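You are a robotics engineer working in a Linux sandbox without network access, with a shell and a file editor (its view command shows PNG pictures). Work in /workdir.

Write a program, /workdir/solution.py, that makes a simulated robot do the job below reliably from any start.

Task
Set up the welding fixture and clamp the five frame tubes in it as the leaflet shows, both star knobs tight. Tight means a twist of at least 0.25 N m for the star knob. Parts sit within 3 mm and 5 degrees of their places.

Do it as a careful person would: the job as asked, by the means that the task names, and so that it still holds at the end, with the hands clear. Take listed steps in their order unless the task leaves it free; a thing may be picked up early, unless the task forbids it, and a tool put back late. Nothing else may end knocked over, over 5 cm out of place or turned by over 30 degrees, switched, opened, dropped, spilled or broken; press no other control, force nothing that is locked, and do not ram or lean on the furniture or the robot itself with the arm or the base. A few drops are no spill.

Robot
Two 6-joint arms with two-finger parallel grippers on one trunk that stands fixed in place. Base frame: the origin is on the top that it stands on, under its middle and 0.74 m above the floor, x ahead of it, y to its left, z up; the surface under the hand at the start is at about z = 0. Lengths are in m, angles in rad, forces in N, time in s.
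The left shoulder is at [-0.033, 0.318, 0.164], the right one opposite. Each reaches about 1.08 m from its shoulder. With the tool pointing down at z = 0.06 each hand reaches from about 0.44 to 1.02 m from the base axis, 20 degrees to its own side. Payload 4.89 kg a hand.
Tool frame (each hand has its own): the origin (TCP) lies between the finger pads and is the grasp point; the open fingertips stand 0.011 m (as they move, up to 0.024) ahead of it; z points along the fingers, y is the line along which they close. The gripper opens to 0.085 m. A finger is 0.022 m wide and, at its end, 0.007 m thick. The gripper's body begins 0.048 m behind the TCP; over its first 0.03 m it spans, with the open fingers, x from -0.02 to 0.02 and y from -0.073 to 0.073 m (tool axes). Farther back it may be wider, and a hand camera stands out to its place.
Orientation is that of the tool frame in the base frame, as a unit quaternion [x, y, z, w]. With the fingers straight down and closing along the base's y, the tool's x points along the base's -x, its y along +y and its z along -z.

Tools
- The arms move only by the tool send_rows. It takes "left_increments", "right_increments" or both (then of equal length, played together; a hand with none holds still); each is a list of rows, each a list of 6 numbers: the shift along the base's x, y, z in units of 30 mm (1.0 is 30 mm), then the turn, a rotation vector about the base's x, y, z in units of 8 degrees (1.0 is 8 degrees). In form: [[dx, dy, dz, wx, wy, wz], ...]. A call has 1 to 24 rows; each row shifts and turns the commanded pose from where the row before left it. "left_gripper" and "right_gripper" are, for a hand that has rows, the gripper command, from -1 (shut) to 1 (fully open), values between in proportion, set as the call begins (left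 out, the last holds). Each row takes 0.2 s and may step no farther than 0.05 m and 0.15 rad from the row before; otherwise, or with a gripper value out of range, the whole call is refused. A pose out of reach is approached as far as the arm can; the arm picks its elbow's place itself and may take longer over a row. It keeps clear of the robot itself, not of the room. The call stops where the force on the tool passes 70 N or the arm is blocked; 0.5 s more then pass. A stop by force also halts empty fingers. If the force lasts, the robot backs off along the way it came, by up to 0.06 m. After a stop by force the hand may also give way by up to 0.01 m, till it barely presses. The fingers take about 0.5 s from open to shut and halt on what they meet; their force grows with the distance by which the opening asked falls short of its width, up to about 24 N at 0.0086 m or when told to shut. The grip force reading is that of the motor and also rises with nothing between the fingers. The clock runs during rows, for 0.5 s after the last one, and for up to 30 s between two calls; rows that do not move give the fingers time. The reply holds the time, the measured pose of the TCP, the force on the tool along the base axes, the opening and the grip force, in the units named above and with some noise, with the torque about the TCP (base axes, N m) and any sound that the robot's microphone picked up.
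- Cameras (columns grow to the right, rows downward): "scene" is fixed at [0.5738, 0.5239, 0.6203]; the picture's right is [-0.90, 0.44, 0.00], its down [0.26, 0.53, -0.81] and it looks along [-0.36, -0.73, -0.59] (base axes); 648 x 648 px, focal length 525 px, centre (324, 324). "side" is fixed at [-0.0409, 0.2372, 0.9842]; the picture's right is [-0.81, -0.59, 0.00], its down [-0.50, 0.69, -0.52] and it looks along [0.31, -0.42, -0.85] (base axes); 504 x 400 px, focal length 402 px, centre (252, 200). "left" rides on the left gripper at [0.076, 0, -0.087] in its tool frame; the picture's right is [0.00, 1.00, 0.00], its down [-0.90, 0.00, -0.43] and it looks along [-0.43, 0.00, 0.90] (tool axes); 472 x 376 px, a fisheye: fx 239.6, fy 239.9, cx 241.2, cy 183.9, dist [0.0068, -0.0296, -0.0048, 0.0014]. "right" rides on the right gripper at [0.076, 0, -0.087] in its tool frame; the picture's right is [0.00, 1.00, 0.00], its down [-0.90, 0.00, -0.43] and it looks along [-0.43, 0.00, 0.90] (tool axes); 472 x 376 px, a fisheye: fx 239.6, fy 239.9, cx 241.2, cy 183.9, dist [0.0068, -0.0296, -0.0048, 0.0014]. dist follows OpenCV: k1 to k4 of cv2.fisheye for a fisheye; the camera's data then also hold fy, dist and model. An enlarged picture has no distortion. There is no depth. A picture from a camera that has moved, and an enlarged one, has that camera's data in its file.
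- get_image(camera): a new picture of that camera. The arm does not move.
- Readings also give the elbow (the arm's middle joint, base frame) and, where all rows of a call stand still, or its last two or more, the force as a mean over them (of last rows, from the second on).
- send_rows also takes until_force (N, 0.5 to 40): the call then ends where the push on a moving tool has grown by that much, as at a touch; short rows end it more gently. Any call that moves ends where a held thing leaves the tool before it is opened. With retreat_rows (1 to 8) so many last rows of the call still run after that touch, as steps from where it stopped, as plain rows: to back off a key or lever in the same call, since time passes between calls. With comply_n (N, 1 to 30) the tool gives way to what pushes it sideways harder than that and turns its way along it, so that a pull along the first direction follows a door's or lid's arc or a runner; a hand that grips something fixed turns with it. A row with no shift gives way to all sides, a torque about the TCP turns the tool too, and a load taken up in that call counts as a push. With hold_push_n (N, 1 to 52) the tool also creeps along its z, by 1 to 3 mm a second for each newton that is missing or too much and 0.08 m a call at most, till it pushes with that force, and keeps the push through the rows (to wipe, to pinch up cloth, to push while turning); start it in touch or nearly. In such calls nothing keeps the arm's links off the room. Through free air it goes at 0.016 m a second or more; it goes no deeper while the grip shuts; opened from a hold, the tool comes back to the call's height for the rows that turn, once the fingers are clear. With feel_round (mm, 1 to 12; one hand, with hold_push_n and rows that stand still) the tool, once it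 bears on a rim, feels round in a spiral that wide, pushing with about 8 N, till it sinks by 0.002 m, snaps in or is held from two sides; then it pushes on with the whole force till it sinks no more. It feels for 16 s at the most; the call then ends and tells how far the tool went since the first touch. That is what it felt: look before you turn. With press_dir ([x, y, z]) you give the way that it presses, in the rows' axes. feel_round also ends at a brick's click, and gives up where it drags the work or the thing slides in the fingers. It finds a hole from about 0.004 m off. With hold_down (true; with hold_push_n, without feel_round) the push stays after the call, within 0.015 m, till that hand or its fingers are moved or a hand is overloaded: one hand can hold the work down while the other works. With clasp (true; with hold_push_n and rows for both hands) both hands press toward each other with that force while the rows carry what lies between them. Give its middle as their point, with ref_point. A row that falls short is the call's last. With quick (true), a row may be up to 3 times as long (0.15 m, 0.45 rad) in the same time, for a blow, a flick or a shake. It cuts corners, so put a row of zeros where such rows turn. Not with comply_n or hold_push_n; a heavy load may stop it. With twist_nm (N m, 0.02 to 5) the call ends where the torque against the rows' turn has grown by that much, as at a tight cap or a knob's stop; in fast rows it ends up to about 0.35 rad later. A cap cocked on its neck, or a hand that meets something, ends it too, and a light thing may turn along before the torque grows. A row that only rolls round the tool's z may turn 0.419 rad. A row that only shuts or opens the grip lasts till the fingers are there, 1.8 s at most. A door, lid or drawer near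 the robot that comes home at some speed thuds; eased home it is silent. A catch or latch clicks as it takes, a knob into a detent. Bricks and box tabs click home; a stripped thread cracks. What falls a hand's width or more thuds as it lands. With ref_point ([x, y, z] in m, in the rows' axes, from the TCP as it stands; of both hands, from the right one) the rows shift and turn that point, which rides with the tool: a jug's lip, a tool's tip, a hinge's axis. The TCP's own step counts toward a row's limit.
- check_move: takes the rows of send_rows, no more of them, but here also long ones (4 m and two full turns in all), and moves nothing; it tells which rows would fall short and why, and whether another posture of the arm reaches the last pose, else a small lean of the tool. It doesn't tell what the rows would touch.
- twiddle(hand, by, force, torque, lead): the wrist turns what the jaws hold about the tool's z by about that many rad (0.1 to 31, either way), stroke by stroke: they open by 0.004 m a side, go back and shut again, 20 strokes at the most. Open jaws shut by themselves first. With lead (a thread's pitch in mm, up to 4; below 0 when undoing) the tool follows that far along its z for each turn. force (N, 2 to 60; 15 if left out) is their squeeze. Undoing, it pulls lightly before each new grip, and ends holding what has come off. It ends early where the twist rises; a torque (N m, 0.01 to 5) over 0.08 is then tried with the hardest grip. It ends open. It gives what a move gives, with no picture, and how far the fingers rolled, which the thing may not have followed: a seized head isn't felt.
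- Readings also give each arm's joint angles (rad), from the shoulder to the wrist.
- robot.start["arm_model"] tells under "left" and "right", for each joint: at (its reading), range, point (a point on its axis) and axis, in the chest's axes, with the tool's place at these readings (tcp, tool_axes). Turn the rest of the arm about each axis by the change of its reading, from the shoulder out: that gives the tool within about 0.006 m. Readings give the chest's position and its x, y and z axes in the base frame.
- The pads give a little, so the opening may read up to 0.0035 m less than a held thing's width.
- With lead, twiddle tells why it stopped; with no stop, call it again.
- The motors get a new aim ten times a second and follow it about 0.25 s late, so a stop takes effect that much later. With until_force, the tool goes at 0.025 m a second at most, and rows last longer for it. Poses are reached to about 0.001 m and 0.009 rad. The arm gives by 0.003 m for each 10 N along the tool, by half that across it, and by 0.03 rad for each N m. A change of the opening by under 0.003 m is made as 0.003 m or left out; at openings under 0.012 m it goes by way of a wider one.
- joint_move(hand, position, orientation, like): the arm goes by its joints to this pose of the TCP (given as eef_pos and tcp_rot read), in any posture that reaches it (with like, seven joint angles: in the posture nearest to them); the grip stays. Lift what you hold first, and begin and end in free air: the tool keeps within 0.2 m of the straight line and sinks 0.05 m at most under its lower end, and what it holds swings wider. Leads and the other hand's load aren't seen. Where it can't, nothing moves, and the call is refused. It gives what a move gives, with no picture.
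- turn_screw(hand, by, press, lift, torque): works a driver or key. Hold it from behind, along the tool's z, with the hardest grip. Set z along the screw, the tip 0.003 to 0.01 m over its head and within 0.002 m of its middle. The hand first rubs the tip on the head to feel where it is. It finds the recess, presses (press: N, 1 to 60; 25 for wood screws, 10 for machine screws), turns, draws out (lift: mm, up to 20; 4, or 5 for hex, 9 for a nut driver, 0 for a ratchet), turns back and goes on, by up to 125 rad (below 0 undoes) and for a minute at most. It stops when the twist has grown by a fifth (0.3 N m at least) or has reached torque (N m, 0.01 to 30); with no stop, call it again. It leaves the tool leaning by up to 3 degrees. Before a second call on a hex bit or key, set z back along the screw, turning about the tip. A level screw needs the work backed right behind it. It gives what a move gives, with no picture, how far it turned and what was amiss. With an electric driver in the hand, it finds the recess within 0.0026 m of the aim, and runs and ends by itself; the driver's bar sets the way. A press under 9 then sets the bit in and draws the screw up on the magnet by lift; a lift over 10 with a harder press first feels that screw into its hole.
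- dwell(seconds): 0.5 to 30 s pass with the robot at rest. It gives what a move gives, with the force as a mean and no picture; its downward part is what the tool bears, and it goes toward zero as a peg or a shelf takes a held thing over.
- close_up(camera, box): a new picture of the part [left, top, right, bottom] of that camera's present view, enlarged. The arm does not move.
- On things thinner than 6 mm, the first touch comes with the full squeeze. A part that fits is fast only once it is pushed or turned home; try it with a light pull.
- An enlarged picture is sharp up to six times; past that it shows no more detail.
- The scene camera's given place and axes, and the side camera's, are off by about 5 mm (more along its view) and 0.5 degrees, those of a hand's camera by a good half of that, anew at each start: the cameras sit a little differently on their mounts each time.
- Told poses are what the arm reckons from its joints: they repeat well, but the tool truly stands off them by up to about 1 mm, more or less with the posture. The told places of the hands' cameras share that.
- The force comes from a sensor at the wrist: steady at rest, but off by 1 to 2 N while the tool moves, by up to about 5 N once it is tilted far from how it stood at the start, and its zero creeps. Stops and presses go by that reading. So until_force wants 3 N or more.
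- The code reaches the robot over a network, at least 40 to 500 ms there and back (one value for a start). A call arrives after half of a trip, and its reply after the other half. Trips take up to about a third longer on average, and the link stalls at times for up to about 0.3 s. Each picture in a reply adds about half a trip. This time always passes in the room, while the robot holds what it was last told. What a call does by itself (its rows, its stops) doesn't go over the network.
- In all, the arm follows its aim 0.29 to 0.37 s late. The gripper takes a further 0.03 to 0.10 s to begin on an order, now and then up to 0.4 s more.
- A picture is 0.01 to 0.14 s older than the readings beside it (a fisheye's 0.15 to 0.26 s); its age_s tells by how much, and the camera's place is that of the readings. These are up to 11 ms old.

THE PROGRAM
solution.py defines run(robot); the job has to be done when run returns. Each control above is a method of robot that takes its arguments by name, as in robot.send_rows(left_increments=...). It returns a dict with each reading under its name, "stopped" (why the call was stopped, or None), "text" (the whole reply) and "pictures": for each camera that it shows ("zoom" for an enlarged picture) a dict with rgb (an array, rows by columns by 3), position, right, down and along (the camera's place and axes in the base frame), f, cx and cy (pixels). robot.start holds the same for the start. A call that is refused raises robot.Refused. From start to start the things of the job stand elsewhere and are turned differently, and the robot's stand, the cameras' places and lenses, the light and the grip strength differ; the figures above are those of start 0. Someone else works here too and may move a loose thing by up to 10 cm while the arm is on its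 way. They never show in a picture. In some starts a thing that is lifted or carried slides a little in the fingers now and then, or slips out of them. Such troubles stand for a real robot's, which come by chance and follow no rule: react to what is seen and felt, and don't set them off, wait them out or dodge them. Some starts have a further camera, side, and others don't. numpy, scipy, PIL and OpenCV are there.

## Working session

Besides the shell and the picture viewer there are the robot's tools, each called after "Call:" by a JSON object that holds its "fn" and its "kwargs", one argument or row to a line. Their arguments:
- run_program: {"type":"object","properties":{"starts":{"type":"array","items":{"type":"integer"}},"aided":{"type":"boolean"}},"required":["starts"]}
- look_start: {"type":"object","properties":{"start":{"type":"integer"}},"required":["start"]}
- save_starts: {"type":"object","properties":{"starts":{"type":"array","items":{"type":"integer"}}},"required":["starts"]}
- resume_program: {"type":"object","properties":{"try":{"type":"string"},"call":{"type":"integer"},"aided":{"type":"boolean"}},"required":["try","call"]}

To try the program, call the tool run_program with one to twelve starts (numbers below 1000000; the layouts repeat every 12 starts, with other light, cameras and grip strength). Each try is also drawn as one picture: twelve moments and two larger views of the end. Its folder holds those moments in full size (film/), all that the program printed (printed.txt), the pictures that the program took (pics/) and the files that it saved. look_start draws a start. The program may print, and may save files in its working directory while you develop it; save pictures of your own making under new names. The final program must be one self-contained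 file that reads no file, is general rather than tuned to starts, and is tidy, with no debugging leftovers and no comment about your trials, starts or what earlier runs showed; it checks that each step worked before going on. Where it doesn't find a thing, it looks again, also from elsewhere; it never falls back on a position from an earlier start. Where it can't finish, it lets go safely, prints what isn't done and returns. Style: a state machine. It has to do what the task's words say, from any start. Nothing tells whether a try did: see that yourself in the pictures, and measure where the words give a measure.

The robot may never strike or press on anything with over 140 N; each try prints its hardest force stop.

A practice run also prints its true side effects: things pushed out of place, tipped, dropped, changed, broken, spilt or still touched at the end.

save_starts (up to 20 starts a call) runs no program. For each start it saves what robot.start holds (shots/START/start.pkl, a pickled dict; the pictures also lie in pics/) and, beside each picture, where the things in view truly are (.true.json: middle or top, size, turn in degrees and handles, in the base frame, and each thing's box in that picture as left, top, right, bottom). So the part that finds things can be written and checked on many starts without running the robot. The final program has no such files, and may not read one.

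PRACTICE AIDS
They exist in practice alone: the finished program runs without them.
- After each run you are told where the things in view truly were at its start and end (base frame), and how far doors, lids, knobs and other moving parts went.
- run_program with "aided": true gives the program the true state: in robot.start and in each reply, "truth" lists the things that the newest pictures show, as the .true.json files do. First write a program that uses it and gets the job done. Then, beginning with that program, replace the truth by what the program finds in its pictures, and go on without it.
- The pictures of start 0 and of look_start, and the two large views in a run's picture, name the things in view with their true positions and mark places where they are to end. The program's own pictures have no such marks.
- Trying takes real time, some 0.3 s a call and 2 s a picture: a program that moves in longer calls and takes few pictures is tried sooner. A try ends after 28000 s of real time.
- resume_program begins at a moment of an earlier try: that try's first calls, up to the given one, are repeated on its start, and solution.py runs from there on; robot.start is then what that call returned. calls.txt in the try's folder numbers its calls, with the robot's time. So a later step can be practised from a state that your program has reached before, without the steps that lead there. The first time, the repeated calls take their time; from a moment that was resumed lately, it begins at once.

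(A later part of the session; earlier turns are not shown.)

View /workdir/v/a.png

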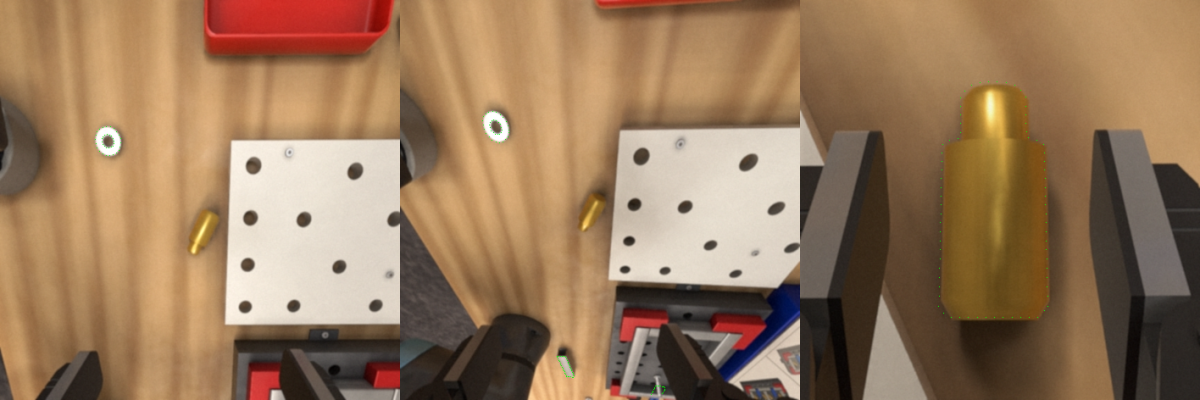

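```bash
cd /workdir && ls && ls src dev && wc -l src/* && cat build.sh
```

```text
build.sh
dev
pics
runs
shots
solution.py
src
start0
v
dev:
base0.py
base1.py
brief.py
cal1.py
cal3r.npy
cam.py
dragger.py
dropper.py
edit.py
exp1.py
exp_drag.py
fails_36.pkl
fails_42.pkl
hub_poses.pkl
knobshape.py
lib.py
lint.py
meas.py
mont.py
opt.py
opt2.py
opt3.py
parts0.pkl
parts11.pkl
parts2.pkl
parts3.pkl
parts5.pkl
plain_v1.py
probe_run.py
showfits.py
showlog.py
src_before_hub
stop_early.py
survey_run.py
sv.py
t_101.py
t_drop.py
t_fails.py
t_find.py
t_held.py
t_hub.py
t_knob.py
t_mover.py
t_plan.py
t_pocket.py
t_seq.py
t_tug.py
t_why.py
test_kin.py
trace.py

src:
10_head.py
20_things.py
30_arm.py
40_sight.py
50_parts.py
60_workplace.py
70_plans.py
80_seating.py
90_job.py
   204 src/10_head.py
   265 src/20_things.py
   343 src/30_arm.py
   277 src/40_sight.py
   324 src/50_parts.py
   155 src/60_workplace.py
   330 src/70_plans.py
   141 src/80_seating.py
   489 src/90_job.py
  2528 total
#!/bin/sh
# usage: build.sh [dev add-ons...]
cd /workdir
cat src/*.py "$@" > solution.py
python -c "import ast;ast.parse(open('solution.py').read())" && wc -l solution.py
```

```bash
cd /workdir && cat src/10_head.py src/20_things.py src/30_arm.py
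```

```text
"""Set up the welding fixture as its leaflet shows and tighten both star knobs.

The hand cameras find the plate and the parts, a small planner picks grips and
collision-free paths, and every part is seated by touch and checked by sight.
The job itself is the state machine `Job` at the end of this file.
"""
import heapq
import itertools
from contextlib import contextmanager, suppress
from dataclasses import dataclass, field, replace
from functools import cache, cached_property

import cv2
import numpy as np
from scipy import ndimage, optimize, special
from scipy.spatial.transform import Rotation

X, Y, Z = np.eye(3)
HANDS = ("right", "left")


class Trouble(Exception):
    """A step did not work; the state machine decides what follows."""


# ------------------------------------------------------------------ frames


def frame(position=(0, 0, 0), rotation=None):
    """A 4 x 4 pose."""
    pose = np.eye(4)
    pose[:3, 3] = position
    if rotation is not None:
        pose[:3, :3] = rotation
    return pose


def turn(vector, position=(0, 0, 0)):
    """The pose at a position that is turned by a rotation vector."""
    return frame(position, Rotation.from_rotvec(vector).as_matrix())


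def turn_about(point, vector):
    """The motion that turns by a rotation vector about a point."""
    return turn(vector, point) @ frame(-np.asarray(point))


def shifted(pose, offset):
    """A pose, or a stack of poses, moved in the base frame."""
    result = np.array(pose)
    result[..., :3, 3] += offset
    return result


def inverse(pose):
    return frame(-pose[:3, 3] @ pose[:3, :3], pose[:3, :3].T)


def apply(pose, points):
    return np.asarray(points) @ pose[:3, :3].T + pose[:3, 3]


def unit(vector):
    return vector / np.maximum(np.linalg.norm(vector, axis=-1, keepdims=True), 1e-12)


def length(vector):
    return np.linalg.norm(vector, axis=-1)


def angle(a, b):
    return np.arccos(np.clip(np.sum(unit(a) * unit(b), axis=-1), -1, 1))


def nearest_axis(direction):
    k = np.argmax(np.abs(direction))
    return np.eye(3)[k] * np.sign(direction[k])


def difference(start, end):
    """The shift and the rotation vector, in base axes, from one pose to another."""
    rotation = Rotation.from_matrix(end[:3, :3] @ start[:3, :3].T)
    return end[:3, 3] - start[:3, 3], rotation.as_rotvec()


def between(start, end, share):
    shift, vector = difference(start, end)
    return shifted(turn_about(start[:3, 3], share * vector) @ start, share * shift)


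def swing(a, b):
    """The shortest rotation vector that takes direction a to direction b."""
    return unit(np.cross(a, b)) * angle(a, b)


# ------------------------------------------------------------------ solids


@dataclass
class Prism:
    """A box along its own z with rounded side edges; a cylinder if fully rounded."""

    pose: np.ndarray
    half: tuple
    radius: float = 0.0
    bevel: tuple = (0.0, 0.0)
    colour: str = ""

    def moved(self, pose):
        return replace(self, pose=pose @ self.pose)

    def ring(self, z, inset=0.0):
        a, b = self.half[0] - self.radius, self.half[1] - self.radius
        steps = 1 if self.radius == 0 else 3 if a > 0 else 7
        points = []
        for k, (sx, sy) in enumerate(((1, 1), (-1, 1), (-1, -1), (1, -1))):
            for t in (k + np.linspace(0, 1, steps)) * np.pi / 2:
                r = self.radius - inset
                points.append((sx * a + r * np.cos(t), sy * b + r * np.sin(t), z))
        return apply(self.pose, points)

    def corners(self):
        h, (low, high) = self.half[2], self.bevel
        rings = [self.ring(-h, low), self.ring(h, high)]
        rings += [self.ring(z) for z, cut in ((low - h, low), (h - high, high)) if cut]
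        return np.vstack(rings)


def box(xs, ys, zs, rounding=0.0):
    low, high = np.array([xs, ys, zs]).T
    return Prism(frame((low + high) / 2), tuple((high - low) / 2), rounding, (0.6 * rounding,) * 2)


def painted(colour, prisms):
    return [replace(prism, colour=colour) for prism in prisms]


def cylinder(x, y, radius, zs, bevel=(0.0, 0.0)):
    return Prism(frame((x, y, np.mean(zs))), (radius, radius, np.ptp(zs) / 2), radius, bevel)


def rod(a, b, radius):
    """The cylinder that encloses a capsule."""
    a, b = np.asarray(a, float), np.asarray(b, float)
    pose = turn(swing(Z, b - a), (a + b) / 2)
    return Prism(pose, (radius, radius, length(b - a) / 2 + radius), radius)


class Solids:
    """A set of prisms, for distances and lines of sight."""

    def __init__(self, prisms):
        self.prisms = list(prisms)
        poses = np.array([p.pose for p in self.prisms]).reshape(-1, 4, 4)
        self.axes, self.middle = poses[:, :3, :3], poses[:, :3, 3]
        self.half = np.array([p.half for p in self.prisms]).reshape(-1, 3)
        self.radius = np.array([p.radius for p in self.prisms])

    def of_colour(self, colour):
        return Solids(p for p in self.prisms if p.colour == colour)

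    def distance(self, points, within=0.1):
        """Signed distance of each point from the nearest solid, up to a limit."""
        flat = np.reshape(points, (-1, 3))
        nearest = np.full(len(flat), within)
        extent = np.einsum("kij,kj->ki", np.abs(self.axes), self.half) + within
        low, high = self.middle - extent, self.middle + extent
        for k in np.flatnonzero(np.all((low < flat.max(0, initial=-9)) & (high > flat.min(0, initial=9)), axis=1)):
            near = np.flatnonzero(np.all((flat > low[k]) & (flat < high[k]), axis=1))
            d = np.abs((flat[near] - self.middle[k]) @ self.axes[k]) - self.half[k]
            a, b, along = d[:, 0] + self.radius[k], d[:, 1] + self.radius[k], d[:, 2]
            across = _corner_distance(a, b) - self.radius[k]
            nearest[near] = np.minimum(nearest[near], _corner_distance(across, along))
        return nearest.reshape(np.shape(points)[:-1])

    def first_hit(self, origin, directions):
        """How far each ray goes before it meets a solid."""
        nearest = np.full(len(directions), np.inf)
        for axes, middle, half, radius in zip(self.axes, self.middle, self.half, self.radius):
            start, way = (origin - middle) @ axes, directions @ axes + 1e-12
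            a, b = (-half - start) / way, (half - start) / way
            enter, leave = np.minimum(a, b).max(1), np.maximum(a, b).min(1)
            if radius == half[0]:
                speed = np.sum(way[:, :2] ** 2, axis=1)
                closest = -way[:, :2] @ start[:2] / speed
                chord = np.sqrt(np.maximum(closest ** 2 + (radius ** 2 - start[:2] @ start[:2]) / speed, 0))
                enter, leave = np.maximum(enter, closest - chord), np.minimum(leave, closest + chord)
            nearest = np.where((enter < leave) & (enter > 0), np.minimum(nearest, enter), nearest)
        return nearest


def _corner_distance(a, b):
    return np.hypot(np.maximum(a, 0), np.maximum(b, 0)) + np.minimum(np.maximum(a, b), 0)


def first_ball_hit(origin, directions, balls):
    """How far each ray goes before it meets one of the balls (x, y, z, radius)."""
    offset = balls[:, :3] - origin
    along = directions @ offset.T
    inside = balls[:, 3] ** 2 - (np.sum(offset ** 2, axis=1) - along ** 2)
    depth = along - np.sqrt(np.maximum(inside, 0))
    return np.where((inside > 0) & (depth > 0), depth, np.inf).min(1)


# ------------------------------------------------------------------ the parts


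@dataclass(eq=False)
class Kind:
    """A kind of part, in its own frame."""

    name: str
    count: int
    colour: str
    body: list                  # the prisms that show the colour
    grips: list                 # (point, closing axis, width, cost)
    depths: tuple               # where the fingertips may end from a grip point (ahead, aside), best first
    rests: list                 # turns in which it can lie on the bench, the handiest first
    alike: list                 # turns that leave it as it was
    period: float               # its shape repeats with this angle when seen from above
    pegs: list = field(default_factory=list)
    bore: float = 0.0
    entry: float = 0.0          # how far it goes into its holes or down its stud
    usual: int = 1              # so many of its rests are common
    trim: tuple = ()            # pieces of another colour, each as a Kind

    def __post_init__(self):
        self.body = painted(self.colour, self.body)
        self.hulls = [p.corners() for p in self.body]
        self.corners = np.vstack(self.hulls + [p.corners() for p in self.pegs])
        shown = np.vstack(self.hulls)
        self.middle = (shown.min(0) + shown.max(0)) / 2
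        self.size = length(self.corners - self.middle).max()
        self.skin, self.bulk = self._points(0.022), self._points(0.006)
        self.rests = [self.grounded(rest) for rest in self.rests]
        # (point, normal, whether it shows the colour): these tell top from bottom
        self.marks = [(np.r_[apply(peg.pose, X * (peg.radius - 0.003))[:2], z], normal, normal[2] > 0)
                      for peg in self.pegs
                      for z, normal in ((self.corners[:, 2].min(), -Z), (shown[:, 2].max(), Z))]

    def _points(self, spacing):
        """Points spread over the surface."""
        points = []
        for prism in self.body + self.pegs:
            axes = [np.linspace(-h, h, 2 + int(2 * h / spacing)) for h in prism.half]
            grid = np.array(list(itertools.product(*axes)))
            grid = grid[np.any(np.abs(grid) == prism.half, axis=1)]
            core = np.subtract(prism.half[:2], prism.radius)
            beyond = grid[:, :2] - np.clip(grid[:, :2], -core, core)            # into the rounded edges
            grid[:, :2] += unit(beyond) * np.abs(beyond).max(1, keepdims=True) - beyond
            points.append(apply(prism.pose, grid))
        return np.vstack(points)

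    def balls(self, pose):
        """The surface as balls for the collision check."""
        return np.c_[apply(pose, self.skin), np.zeros(len(self.skin))]

    def coloured(self, up):
        """The corners of the convex pieces that show the colour. Glossy parts show it only on top."""
        flat_on_top = np.abs(up[:2] if self in TUBES else up[2]).max() > 0.85
        if self is WASHER and abs(up[2]) < 0.3:
            return [hull[hull @ up > 0.008] for hull in self.hulls]
        if self.colour not in ("steel", "black") or not flat_on_top:
            return self.hulls
        heights = [hull @ nearest_axis(up) for hull in self.hulls]
        return [hull[h > h.max() - 0.0022] for hull, h in zip(self.hulls, heights)]

    def grounded(self, pose):
        """The pose moved up or down until its lowest corner is at zero."""
        return shifted(pose, -Z * apply(pose, self.corners)[:, 2].min())

    def resting(self, rest, yaw, x, y, floor):
        """Its pose with the middle over (x, y), lying on a floor of that height."""
        pose = turn(yaw * Z) @ rest
        middle = apply(pose, self.middle)
        return shifted(pose, (x - middle[0], y - middle[1], floor))


class Lobes(Prism):
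    """Two opposite lobes of a knob's star."""

    def ring(self, z, inset=0.0):
        t = np.radians(np.linspace((-30, 150), (30, 210), 9)).T.ravel()
        r = 0.022 + 0.002 * np.cos(6 * t) - inset
        return apply(self.pose, np.c_[r * np.cos(t), r * np.sin(t), np.full(len(t), z)])


def _spins(count):
    return [turn(Z * 2 * np.pi * k / count) for k in range(count)]


def _either_way_up(count):
    return [flip @ spin for flip in (UPRIGHT, FLIP) for spin in _spins(count)]


def _spokes(count):
    return [np.array([np.cos(t), np.sin(t), 0]) for t in np.arange(count) * np.pi / count]


def _tube(name, count, size, stations):
    grips = [(s * Z, axis, 0.025, 220 * size * abs(s)) for s in stations for axis in (X, Y)]
    return Kind(name, count, "steel", [Prism(np.eye(4), (0.0125, 0.0125, size / 2), 0.003)],
                grips, DEEP, [ON_SIDE], _either_way_up(4), np.pi)


UPRIGHT, ON_SIDE, FLIP = np.eye(4), turn(X * np.pi / 2), turn(X * np.pi)
DEEP = ((0.007, 0), (0.004, 0), (0, 0))
DEAREST = 9.0                   # a transfer that costs more goes by way of the bench
SHALLOW = ((0.0026, 0), (0.001, 0.006), (0.001, -0.006), (-0.0003, 0.0075), (-0.0003, -0.0075))

BLOCK = Kind(
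    "corner block", 4, "red",
    [box((-0.012, 0.062), (-0.012, 0.012), (0, 0.022), 0.002),
     box((-0.012, 0.012), (-0.012, 0.062), (0, 0.022), 0.002)],
    [(s * along + 0.011 * Z, across, 0.024, 40 * abs(s - 0.03))
     for along, across in ((X, Y), (Y, X)) for s in (0.03, 0.036, 0.043, 0.05)]
    + [(0.036 * along + 0.011 * Z, unit(across - slope * Z), 0.024 + 0.014 * slope, DEAREST + 5 * slope)
       for along, across in ((X, Y), (Y, X)) for slope in (0.12, 0.24)],
    DEEP, [turn(np.radians(16.7) * unit(X - Y)), ON_SIDE, turn(-Y * np.pi / 2), FLIP], [UPRIGHT], 2 * np.pi,
    pegs=[cylinder(x, y, 0.0078, (-0.014, 0), (0.002, 0)) for x, y in ((0.05, 0), (0, 0.05))], entry=0.014)
LONG_TUBE = _tube("long tube", 2, 0.325, (0, -0.02, 0.02, -0.04, 0.04))
SHORT_TUBE = _tube("short tube", 3, 0.124, (0, -0.015, 0.015, -0.033, 0.033))
PIN = Kind(
    "stop pin", 4, "brass",
    [cylinder(0, 0, 0.012, (0, 0.038), (0, 0.002)), cylinder(0, 0, 0.0078, (-0.014, 0), (0.002, 0))],
    [(z * Z, axis, 0.024, cost) for z, cost in ((0.02, 0), (0.029, 0.3)) for axis in _spokes(12)]
    + [(0.012 * Z, Z, 0.052, 2)],
    ((0.007, 0), (0.003, 0)), [UPRIGHT, ON_SIDE, FLIP], _spins(24), 0.0, entry=0.014, usual=2)
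BAR = Kind(
    "clamp bar", 2, "blue", [box((-0.09, 0.09), (-0.014, 0.014), (-0.005, 0.005), 0.0015)],
    [(s * X, Y, 0.028, 25 * abs(s) + 2000 * s ** 2 * (abs(s) > 0.03)) for s in np.arange(-4, 5) * 0.015]
    + [(0.02 * side * X, Z, 0.01, DEAREST) for side in (1, -1)],
    SHALLOW, [UPRIGHT, turn(X * np.radians(66)), ON_SIDE], _either_way_up(2), np.pi, bore=0.006, entry=0.027)
WASHER = Kind(
    "thick washer", 2, "steel", [cylinder(0, 0, 0.014, (-0.004, 0.004))],
    [(np.zeros(3), axis, 0.028, 0) for axis in _spokes(12)],
    SHALLOW, [UPRIGHT, ON_SIDE], _either_way_up(24), 0.0, bore=0.0065, entry=0.017)
STAR = [Lobes(spin @ frame(0.022 * Z), (0.024, 0.01, 0.008), 0.01, (0.001, 0.001)) for spin in _spins(6)[:3]]
HUB = Kind("hub", 2, "brass", [cylinder(0, 0, 0.011, (0, 0.014))], [], (), [ON_SIDE], [], 0.0, pegs=STAR)
KNOB = Kind(
    "star knob", 2, "black", STAR,
    [(0.022 * Z, axis, 0.043, 0) for axis in _spokes(6)[1::2]] + [(0.022 * Z, axis, 0.048, 2) for axis in _spokes(3)]
    + [(0.015 * Z, Z, 0.03, 3)] + [(0.022 * Z + 0.019 * spin[:3, 0], Z, 0.016, 4) for spin in _spins(6)]
    + [(0.005 * Z, axis, 0.022, 3) for axis in _spokes(12)],
    DEEP, [UPRIGHT, turn(X * np.radians(55)), ON_SIDE, FLIP], _spins(24), np.pi / 3,
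    pegs=HUB.body, entry=0.0105, trim=(HUB,))
KINDS = (BLOCK, LONG_TUBE, SHORT_TUBE, PIN, BAR, WASHER, KNOB)
TUBES = (LONG_TUBE, SHORT_TUBE)
PLUGS = (BLOCK, PIN)            # these may stand in holes


@dataclass(eq=False)
class Part:
    kind: Kind
< truncated lines 355-505 >
...*openings):
    return np.vstack([finger_balls(w) for w in openings] + [PALM_BALLS, CAMERA_BALL])


class Arm:
    """Kinematics of one arm, elbow up. The left one is the right one's mirror image."""

    UPPER, FORE, OFFSET, WRIST, TOOL = 0.425, 0.392, 0.134, 0.100, 0.242
    CAP = 0.038                 # more room behind the wrist's links, for their housings
    LINK_RADII = np.array([0.066, 0.062, 0.056, 0.06, 0.043, 0.045, 0.045, 0.043])
    LINK_BALLS = (0, 3, 7, 3, 8, 4, 3, 4)
    LEVERS = np.array([0.9, 0.9, 0.65, 0.4, 0.35, 0.18])
    JOINTS = [0, 1, 3, 4, 5, 6]

    def __init__(self, model, chest):
        self.mirror = np.array([1, np.sign(model["axis"][0][2]), 1])
        self.shoulder = np.add(model["point"][0], chest)
        self.limits = np.array(model["range"])[self.JOINTS] + (0.08, -0.08)
        self.limits[2, 0] = 0.3
        self.limits[4] = 0.35, np.pi - 0.35

    def forward(self, q):
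        """Tool poses and link axes (pairs of end points) for rows of joint angles."""
        q = np.atleast_2d(q).T[..., None]
        out, side = np.cos(q[0]) * X + np.sin(q[0]) * Y, np.cos(q[0]) * Y - np.sin(q[0]) * X
        bend = q[1] + q[2]
        pitch = bend - q[3]
        elbow = self.UPPER * (np.sin(q[1]) * out + np.cos(q[1]) * Z)
        wrist = elbow + self.FORE * (np.sin(bend) * out + np.cos(bend) * Z)
        ahead = np.cos(pitch) * out - np.sin(pitch) * Z
        z = np.cos(q[4]) * side - np.sin(q[4]) * (np.sin(pitch) * out + np.cos(pitch) * Z)
        x = -np.cos(q[5]) * ahead - np.sin(q[5]) * np.cross(z, ahead)
        bow = wrist + self.OFFSET * side
        hub = bow + self.WRIST * ahead
        links = np.array([
            (0 * out - 0.13 * Z, 0 * out + 0.02 * Z), (0 * out, 0.155 * side),
            (0.138 * side, elbow + 0.138 * side), (elbow + 0.155 * side, elbow + 0.02 * side),
            (elbow + 0.007 * side, wrist + 0.007 * side), (wrist - 0.015 * side, bow),
            (bow - 0.015 * ahead, hub), (hub - 0.02 * z, hub + 0.1 * z)])
        x, z = x * self.mirror, z * self.mirror
        poses = np.tile(np.eye(4), (len(x), 1, 1))
        poses[:, :3] = np.stack([x, np.cross(z, x), z, hub * self.mirror + self.TOOL * z + self.shoulder], 2)
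        return poses, links.transpose(2, 0, 1, 3) * self.mirror + self.shoulder

    def solve(self, poses):
        """Joint angles for tool poses, and whether the arm can take them."""
        poses = np.reshape(poses, (-1, 4, 4))
        x, z = poses[:, :3, 0] * self.mirror, poses[:, :3, 2] * self.mirror
        hub = (poses[:, :3, 3] - self.shoulder) * self.mirror - self.TOOL * z
        reach = length(hub[:, :2])
        q0 = np.arctan2(hub[:, 1], hub[:, 0]) - np.arcsin(self.OFFSET / np.maximum(reach, self.OFFSET))
        out = np.c_[np.cos(q0), np.sin(q0), 0 * q0]
        q4 = angle(z, np.cross(Z, out))
        pitch = np.arctan2(-np.sum(z * out, 1), -z[:, 2])
        ahead = np.cos(pitch)[:, None] * out - np.sin(pitch)[:, None] * Z
        bow = hub - self.WRIST * ahead
        r, h = np.sum(bow * out, 1), bow[:, 2]
        cosine = (r * r + h * h - self.UPPER ** 2 - self.FORE ** 2) / (2 * self.UPPER * self.FORE)
        q2 = np.arccos(np.clip(cosine, -1, 1))
        q1 = np.arctan2(r, h) - np.arctan2(self.FORE * np.sin(q2), self.UPPER + self.FORE * np.cos(q2))
        q5 = np.arctan2(-np.sum(x * np.cross(z, ahead), 1), -np.sum(x * ahead, 1))
        q = np.c_[q0, q1, q2, q1 + q2 - pitch, q4, q5]
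        allowed = np.all((q > self.limits[:, 0]) & (q < self.limits[:, 1]), axis=1)
        return q, allowed & (reach > self.OFFSET + 0.04)

    def balls(self, q, carried):
        """The arm and the balls that ride with the tool: middles, radii, and the link axes."""
        poses, links = self.forward(q)
        middles = [np.linspace(links[:, k, 0], links[:, k, 1], n, axis=1)
                   for k, n in enumerate(self.LINK_BALLS)]
        middles.append(np.einsum("bij,nj->bni", poses[:, :3, :3], carried[:, :3]) + poses[:, None, :3, 3])
        radii = np.r_[np.repeat(self.LINK_RADII, self.LINK_BALLS), carried[:, 3]]
        return np.concatenate(middles, axis=1), radii, links

    def clearance(self, q, carried, solids):
        """For each posture, the least gap of the tool's balls and of the links.

        The links' gap counts toward the solids, the bench and the robot itself.
        """
        middles, radii, links = self.balls(q, carried)
        gaps = np.minimum(solids.distance(middles), middles[..., 2]) - radii
        first = np.cumsum((0,) + self.LINK_BALLS)
        tool = first[-1]
        caps = links[:, 5:, 0] + self.CAP * unit(links[:, 5:, 0] - links[:, 5:, 1])
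        cap_gaps = np.minimum(solids.distance(caps), caps[..., 2]) - self.LINK_RADII[5:]
        link_gap = np.minimum(gaps[:, :tool].min(1), cap_gaps.min(1))
        for link, beyond, margin in ((0, 5, SELF_GAP), (1, 5, SELF_GAP), (2, 6, SELF_GAP), (4, 7, 0)):
            a, b = links[:, None, link, 0], links[:, None, link, 1]
            offset = middles[:, first[beyond]:] - a
            share = np.clip(np.sum(offset * (b - a), -1) / np.sum((b - a) ** 2, -1), 0, 1)
            own = length(offset - share[..., None] * (b - a)) - radii[first[beyond]:]
            link_gap = np.minimum(link_gap, own.min(1) - self.LINK_RADII[link] - margin)
        return gaps[:, tool:], link_gap

    def prisms(self, q, margin=SELF_GAP):
        """The whole arm as solids, from its foot to its hand."""
        poses, links = self.forward(q)
        hand = Prism(poses[0] @ frame((0.02, 0, -0.06)), np.add((0.08, 0.07, 0.08), margin))
        return [rod(a, b, r + margin) for (a, b), r in zip(links[0], self.LINK_RADII)] + [hand]


def tool_down(position, yaw=0.0):
    return turn(Z * yaw, position) @ turn(Y * np.pi)


# ------------------------------------------------------------------ paths

TRAVEL_FLOOR = 0.065            # nothing travels lower than this
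TRAVEL_GAP = 0.012
LINK_GAP = 0.012


class Space:
    """The room as one arm finds it, with what its tool carries."""

    def __init__(self, arm, solids, carried):
        self.arm, self.solids, self.carried = arm, solids, carried

    def slack(self, q):
        """By how much postures keep the gaps that travelling needs."""
        tool, links = self.arm.clearance(q, self.carried, self.solids)
        poses, _ = self.arm.forward(q)
        heights = poses[:, 2, :3] @ self.carried[:, :3].T + poses[:, 2, 3:] - self.carried[:, 3]
        return np.min([tool.min(1) - TRAVEL_GAP, links - LINK_GAP, heights.min(1) - TRAVEL_FLOOR], axis=0)

    def open_way(self, a, b, allowance):
        steps = 2 + int(np.abs(b - a) @ self.arm.LEVERS / 0.025)
        line = np.linspace(a, b, steps)
        return all(self.slack(q).min() >= allowance for q in (line[::5], line))

    def path(self, start, goal, rng):
        """Postures that lead from start to goal in straight lines of the joints."""
        allowance = min(0, self.slack(np.array([start, goal])).min()) - 0.001
        if self.open_way(start, goal, allowance):
            return [goal]
        ends, _ = self.arm.forward([start, goal])
        raised = [shifted(pose, Z * up) for pose in ends for up in (0.04, 0.1, 0.18, 0.3)]
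        for count in (0, 40, 160):
            q, allowed = self.arm.solve(raised)
            nodes = np.vstack([q[allowed], self._scatter(start, goal, count, rng)])
            nodes = np.vstack([start, goal, nodes[self.slack(nodes) > 0]] if len(nodes) else [start, goal])
            way = self._search(nodes, allowance)
            if way:
                return way
        raise Trouble("no free path")

    def _scatter(self, start, goal, count, rng):
        """Random postures between the two and round them: with the tool down, and like theirs."""
        if count == 0:
            return np.zeros((0, 6))
        spots = rng.uniform((0.25, -0.1, 0.12), (0.75, 0.1, 0.55), (count, 3))
        q, allowed = self.arm.solve([tool_down(s + self.arm.shoulder * (1, 1, 0)) for s in spots])
        for joint in (0, 5):
            low, high = sorted((start[joint], goal[joint]))
            q[:, joint] = np.clip(rng.uniform(low - 0.5, high + 0.5, count), *self.arm.limits[joint])
        ends, _ = self.arm.forward([start, goal])
        offsets = rng.uniform((-0.1, -0.2, 0), (0.25, 0.2, 0.25), (count, 3))
        near, possible = self.arm.solve([shifted(ends[k % 2], offset) for k, offset in enumerate(offsets)])
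        return np.vstack([q[allowed], near[possible]])

    def _search(self, nodes, allowance):
        """The shortest way from node 0 to node 1; edges are checked as they come up."""
        cost = np.abs(nodes[:, None] - nodes[None]) @ self.arm.LEVERS + 0.15
        queue, before, checks = [(0.0, 0.0, 0, 0)], {}, 0
        while queue and checks < 900:
            _, spent, node, parent = heapq.heappop(queue)
            if node in before:
                continue
            checks += 1
            if node and not self.open_way(nodes[parent], nodes[node], allowance):
                continue
            before[node] = parent
            if node == 1:
                way = []
                while node:
                    way.insert(0, nodes[node])
                    node = before[node]
                return way
            for other in range(1, len(nodes)):
                if other not in before:
                    total = spent + cost[node, other]
                    heapq.heappush(queue, (total + (other != 1) * 1.5 * cost[other, 1], total, other, node))
        return None


# ------------------------------------------------------------------ moving a hand


class Hand:
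    """One arm of the real robot: its readings and its moves."""

    def __init__(self, robot, name, readings):
        self.robot, self.name, self.readings = robot, name, readings
        self.arm = Arm(robot.start["arm_model"][name], robot.start["chest position"])
        self.parking = None             # the posture in which it waits
        self.aim = self.pose            # the pose that was last commanded
        self.opening = FULL_OPENING     # the opening that was last asked for
        self.camera = Camera(name, robot.start["pictures"][name], self.pose)
        self.plate = None               # the plate's pose as this arm reckons it
        self.held = None                # a Part whose pose is in the tool frame
        self.held_width = 0.0

    def read(self, key):
        return np.array(self.readings[f"{self.name}_{key}"], float)

    @property
    def pose(self):
        return frame(self.read("eef_pos"), Rotation.from_quat(self.read("tcp_rot")).as_matrix())

    @property
    def joints(self):
        return self.read("joint angles")[Arm.JOINTS]

    @property
    def width(self):
        return float(self.read("width"))

    @property
    def load(self):
        """The pose of the held part."""
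        return self.pose @ self.held.pose

    @property
    def wrist_torque(self):
        """The torque about the sensor, which is free of the force reading's noise."""
        return self.read("torque") - np.cross(self.pose[:3, :3] @ SENSOR, self.read("force"))

    def carried(self):
        balls = hand_balls(self.width)
        return np.vstack([balls, self.held.kind.balls(self.held.pose)]) if self.held else balls

    def note(self, reply):
        self.readings.update(reply)
        return reply

    def follow(self, poses, **options):
        """Send the poses as rows. Returns why the call was stopped, or None."""
        poses = list(poses)
        while poses:
            rows = []
            for pose in poses[:24]:
                shift, vector = difference(self.aim, pose)
                rows.append([float(v) for v in (*shift / 0.03, *np.degrees(vector) / 8)])
                self.aim = pose
            poses = poses[24:]
            reply = self.note(self.robot.send_rows(**{f"{self.name}_increments": rows}, **options))
            if reply["stopped"] or "hold_push_n" in options or "comply_n" in options:
                self.aim = self.pose
            if "blocked" in str(reply["stopped"]):
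                raise Trouble(f"the {self.name} arm was blocked")
            if reply["stopped"]:
                return reply["stopped"]
        return None

    def line(self, target, step=0.02, **options):
        """Go straight to a pose. Returns why the move was stopped, or None."""
        start = self.aim
        shift, vector = difference(start, target)
        count = int(max(length(shift) / step, length(vector) / min(0.12, 6 * step))) + 1
        stopped = self.follow([between(start, target, k / count) for k in range(1, count + 1)], **options)
        if stopped and length(shift) > 0.002:
            self.aim = between(start, target, (self.pose[:3, 3] - start[:3, 3]) @ shift / (shift @ shift))
        return stopped

    def lower(self, pose, force, step=0.005):
        """Bring the held part to a pose, up to a touch. Returns whether it touched."""
        stopped = self.line(pose @ inverse(self.held.pose), step, until_force=force)
        self.check_hold()
        return bool(stopped)

    def holds(self):
        return self.held is not None and abs(self.width - self.held_width) < 0.006

    def check_hold(self):
        if not self.holds():
            raise Trouble(f"the {self.held.kind.name} is not in the fingers")

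    def take_bearings(self):
        """Free of load, the hand stands where it was commanded to, also after the robot has felt its way."""
        shift, vector = difference(self.aim, self.pose)
        if length(shift) > 0.0015 or length(vector) > 0.015:
            self.aim = self.pose

    def glide(self, q, target=None):
        """Go along a straight line of the joints, easing in and out."""
        self.take_bearings()
        line, _ = self.arm.forward(np.linspace(self.joints, q, 41))
        steps = [difference(a, b) for a, b in zip(line, line[1:])]
        pace = max(max(length(s) / 0.044, length(v) / 0.13) for s, v in steps) * 40
        count = int(max(pace, np.abs(q - self.joints).max() / 0.2)) + 1
        shares = np.r_[0.4, np.ones(count - 1), 0.4, 0.2].cumsum()
        shares /= shares[-1]
        poses, _ = self.arm.forward(self.joints + shares[:, None] * (q - self.joints))
        target = poses[-1] if target is None else target
        before, after = inverse(line[0]) @ self.aim, inverse(poses[-1]) @ target
        stopped = self.follow([p @ between(before, after, s) for p, s in zip(poses, shares)] + [target])
        shift, vector = difference(self.pose, target)
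        if stopped or length(shift) > 0.006 or length(vector) > 0.04:
            self.aim = self.pose
            raise Trouble(f"the {self.name} arm did not get where it was sent ({stopped or 'it fell short'})")
        self.aim = between(self.aim, self.pose, 0.4)

    def grip(self, opening):
        self.opening = min(opening, FULL_OPENING)
        command = {f"{self.name}_gripper": 2 * self.opening / FULL_OPENING - 1}
        self.follow([self.aim] * 3, **command)
```

```bash
cd /workdir && sed -n 145,265p src/20_things.py; sed -n 1,36p src/30_arm.py
```

```text
PLUGS = (BLOCK, PIN)            # these may stand in holes


@dataclass(eq=False)
class Part:
    kind: Kind
    pose: np.ndarray
    score: float = 0.0
    place: object = None        # where it has been built in

    @property
    def middle(self):
        return apply(self.pose, self.kind.middle)

    def prisms(self):
        return [p.moved(self.pose) for p in self.kind.body + self.kind.pegs]


# ------------------------------------------------------------------ the fixture
# The plate's frame lies in the middle of its top, x across it toward the leaflet.

PLATE_TOP = 0.040
HOLE_RADIUS = 0.008
STUDS = (-0.075, 0.075)
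STUD_TOP = 0.052
THREAD_PITCH = 0.0015
HOLES = np.array([(0.05 * i, 0.05 * j + 0.025, 0) for i in range(-2, 3) for j in range(-4, 4)
                  if i or j not in (-2, 1)])
BETWEEN_HOLES = np.array([(0.05 * i + 0.025, 0.05 * j, 0) for i in range(-2, 2) for j in range(-3, 4)])
PLATE = ((-0.125, 0.125), (-0.2, 0.2))
BENCH = ((-0.455, 0.340), (-0.600, 0.660))
RACK = ((-0.135, 0.125), (0.228, 0.442))
RACK_TOP = 0.018


@dataclass(eq=False)
class Place:
    """Where a part belongs, in the plate's frame."""

    step: int
    kind: Kind
    pose: np.ndarray
    label: str
    part: Part = None
    done: bool = False


def leaflet_places():
    """The places in the order of the leaflet's steps."""
    along_x, along_y = turn(Y * np.pi / 2), turn(X * np.pi / 2)
    corners = ((1, -1, 1), (1, 1, 2), (-1, -1, 0), (-1, 1, 3))
    steps = [
        (2, BLOCK, [turn(Z * quarter * np.pi / 2, (0.1 * i, 0.175 * j, 0)) for i, j, quarter in corners]),
        (3, LONG_TUBE, [shifted(along_y, (x, 0, 0.0125)) for x in (0.075, -0.075)]),
        (4, SHORT_TUBE, [shifted(along_x, (0, y, 0.0125)) for y in (-0.15, 0.15)]),
        (5, PIN, [frame((0, y, 0)) for y in (-0.125, -0.025, 0.025, 0.125)]),
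        (6, SHORT_TUBE, [shifted(along_x, (0, 0, 0.0125))]),
        (7, BAR, [frame((0, y, 0.030)) for y in STUDS]),
        (8, WASHER, [frame((0, y, 0.039)) for y in STUDS]),
        (9, KNOB, [frame((0, y, 0.043)) for y in STUDS]),
    ]
    return [Place(step, kind, pose, f"step {step}, {kind.name} {n} of {len(poses)}")
            for step, kind, poses in steps for n, pose in enumerate(poses, 1)]


def over(area, plate, xy):
    """Which of the spots (x, y) lie over an area of the plate's frame."""
    local = (np.asarray(xy)[..., :2] - plate[:2, 3]) @ plate[:2, :2]
    low, high = np.transpose(area)
    return np.all((local > low) & (local < high), axis=-1)


def ground(plate, xy):
    """The height of the bench, the rack or the plate at spots (x, y)."""
    return plate[2, 3] - PLATE_TOP + PLATE_TOP * over(PLATE, plate, xy) + RACK_TOP * over(RACK, plate, xy)


def _board(ys, foot, top):
    """A leaflet that leans from its foot (x, z) to its top (x, z), with the stand behind it."""
    (x0, z0), (x1, z1) = foot, top
    lean = turn(Y * np.arctan2(x1 - x0, z1 - z0), (x0, 0, z0))
    return box((0, 0.02), ys, (0, np.hypot(x1 - x0, z1 - z0))).moved(lean)


def fixture(plate):
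    """The plate with its lugs and studs, and the parts rack."""
    low = -PLATE_TOP
    prisms = painted("black", [box(*PLATE, (low, 0)), box((-0.02, 0.02), (-0.22, 0.22), (low, low + 0.008))])
    prisms += painted("steel", [box(*RACK, (low, low + RACK_TOP))] + [
        cylinder(0, y, radius, (0, top)) for y in STUDS for radius, top in ((0.005, STUD_TOP), (0.009, 0.005))])
    return [p.moved(plate) for p in prisms]


def surroundings(plate):
    """What stands round the fixture and has to be left alone."""
    low = -PLATE_TOP
    plinth = box((0.138, 0.35), (-0.225, 0.225), (low, low + 0.052))
    prisms = [replace(plinth, colour="blue"),
              _board((-0.198, 0.198), (0.146, 0.012), (0.32, 0.31)),          # leaflet
              box((0.2, 0.33), (-0.14, 0.14), (0, 0.2)),
              box((0.342, 0.6), (-2, 2), (low, 2)),                         # walls
              box((-1, 0.6), (1.33, 2), (low, 2)),
              box((-1.8, -0.55), (0.8, 1.4), (low, 0.2)),                   # cabinet
              box((-0.172, 0.008), (0.523, 0.675), (low, low + 0.035)),     # tray
              box((-0.17, 0.02), (0.68, 1.1), (low, low + 0.14)),           # next jobs
              _board((0.595, 1.0), (0.12, low), (0.29, 0.26)),
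              box((0.18, 0.3), (0.595, 1.0), (low, 0.08)),
              box((-0.16, 0.05), (-1.3, -0.755), (low, low + 0.08)),
              _board((-1.3, -0.74), (0.08, low), (0.27, 0.25))]
    return [p.moved(plate) for p in prisms]


def mast():
    """The camera mast in the middle of the robot's stand."""
    return [cylinder(0, 0, 0.047, (0, 0.075)), box((-0.09, 0.05), (-0.05, 0.05), (0.06, 0.12)),
            rod((0, 0, 0.12), (-0.15, 0, 0.9), 0.025), rod((-0.02, 0, 0.22), (-0.15, 0, 0.9), 0.045)]


UNSEEN_BENCH = [box((0.32, 1), (-2, 2), (0, 0.24)), box((0.7, 1), (-2, 2), (0, 2)), box((-1, 1), (0.72, 2), (0, 2))]


# ------------------------------------------------------------------ arm model

FULL_OPENING = 0.085
SELF_GAP = 0.022                # the hand and its load keep this far from the robot's own body
SENSOR = -0.14 * Z              # the force sensor's place in the tool frame


def fingertip(opening):
    """How far the fingertips stand ahead of the TCP."""
    return np.sqrt(0.057 ** 2 - (opening / 2 - 0.0065) ** 2) - 0.033


def finger_balls(opening):
    """The fingers as balls (x, y, z, radius) in the tool frame."""
    y, tip = opening / 2, fingertip(opening)
    knuckle = np.array([0, y + 0.024, tip - 0.051, 0.012])
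    root = np.array([0, 0.061, -0.062 - 0.3 * opening, 0.012])
    balls = [(x, y + 0.0036, tip - back, 0.0036)
             for x in (-0.0074, 0, 0.0074) for back in (0.0036, 0.011, 0.018, 0.026, 0.034)]
    balls += [(x, y + out, tip, 0) for x in (-0.011, 0.011) for out in (0, 0.007)]
    balls += [(0, y + 0.0066, tip - back, 0.0063) for back in (0.014, 0.023, 0.032)]
    balls += [(x, y + 0.009, tip - 0.046, 0.009) for x in (-0.007, 0.007)]
    balls += [(x, y / 2 + 0.01, -0.052, 0.009) for x in (-0.011, 0.011)]
    balls += list(np.linspace(knuckle, root, 3))
    balls = np.array(balls)
    return np.vstack([balls, balls * (1, -1, 1, 1)])


PALM_BALLS = np.array(
    [(0, y, -0.068, 0.021) for y in (-0.014, 0.014)] + [(0, y, -0.088, 0.031) for y in (-0.013, 0.013)]
    + [(0, 0, -0.115, 0.04), (0.055, 0, -0.112, 0.013)]
    + [(-0.04, y, z, 0.018) for y in (-0.007, 0.007) for z in (-0.093, -0.108)])
CAMERA_BALL = np.array([(0.081, 0, -0.099, 0.022)])


def hand_balls(*openings):
```

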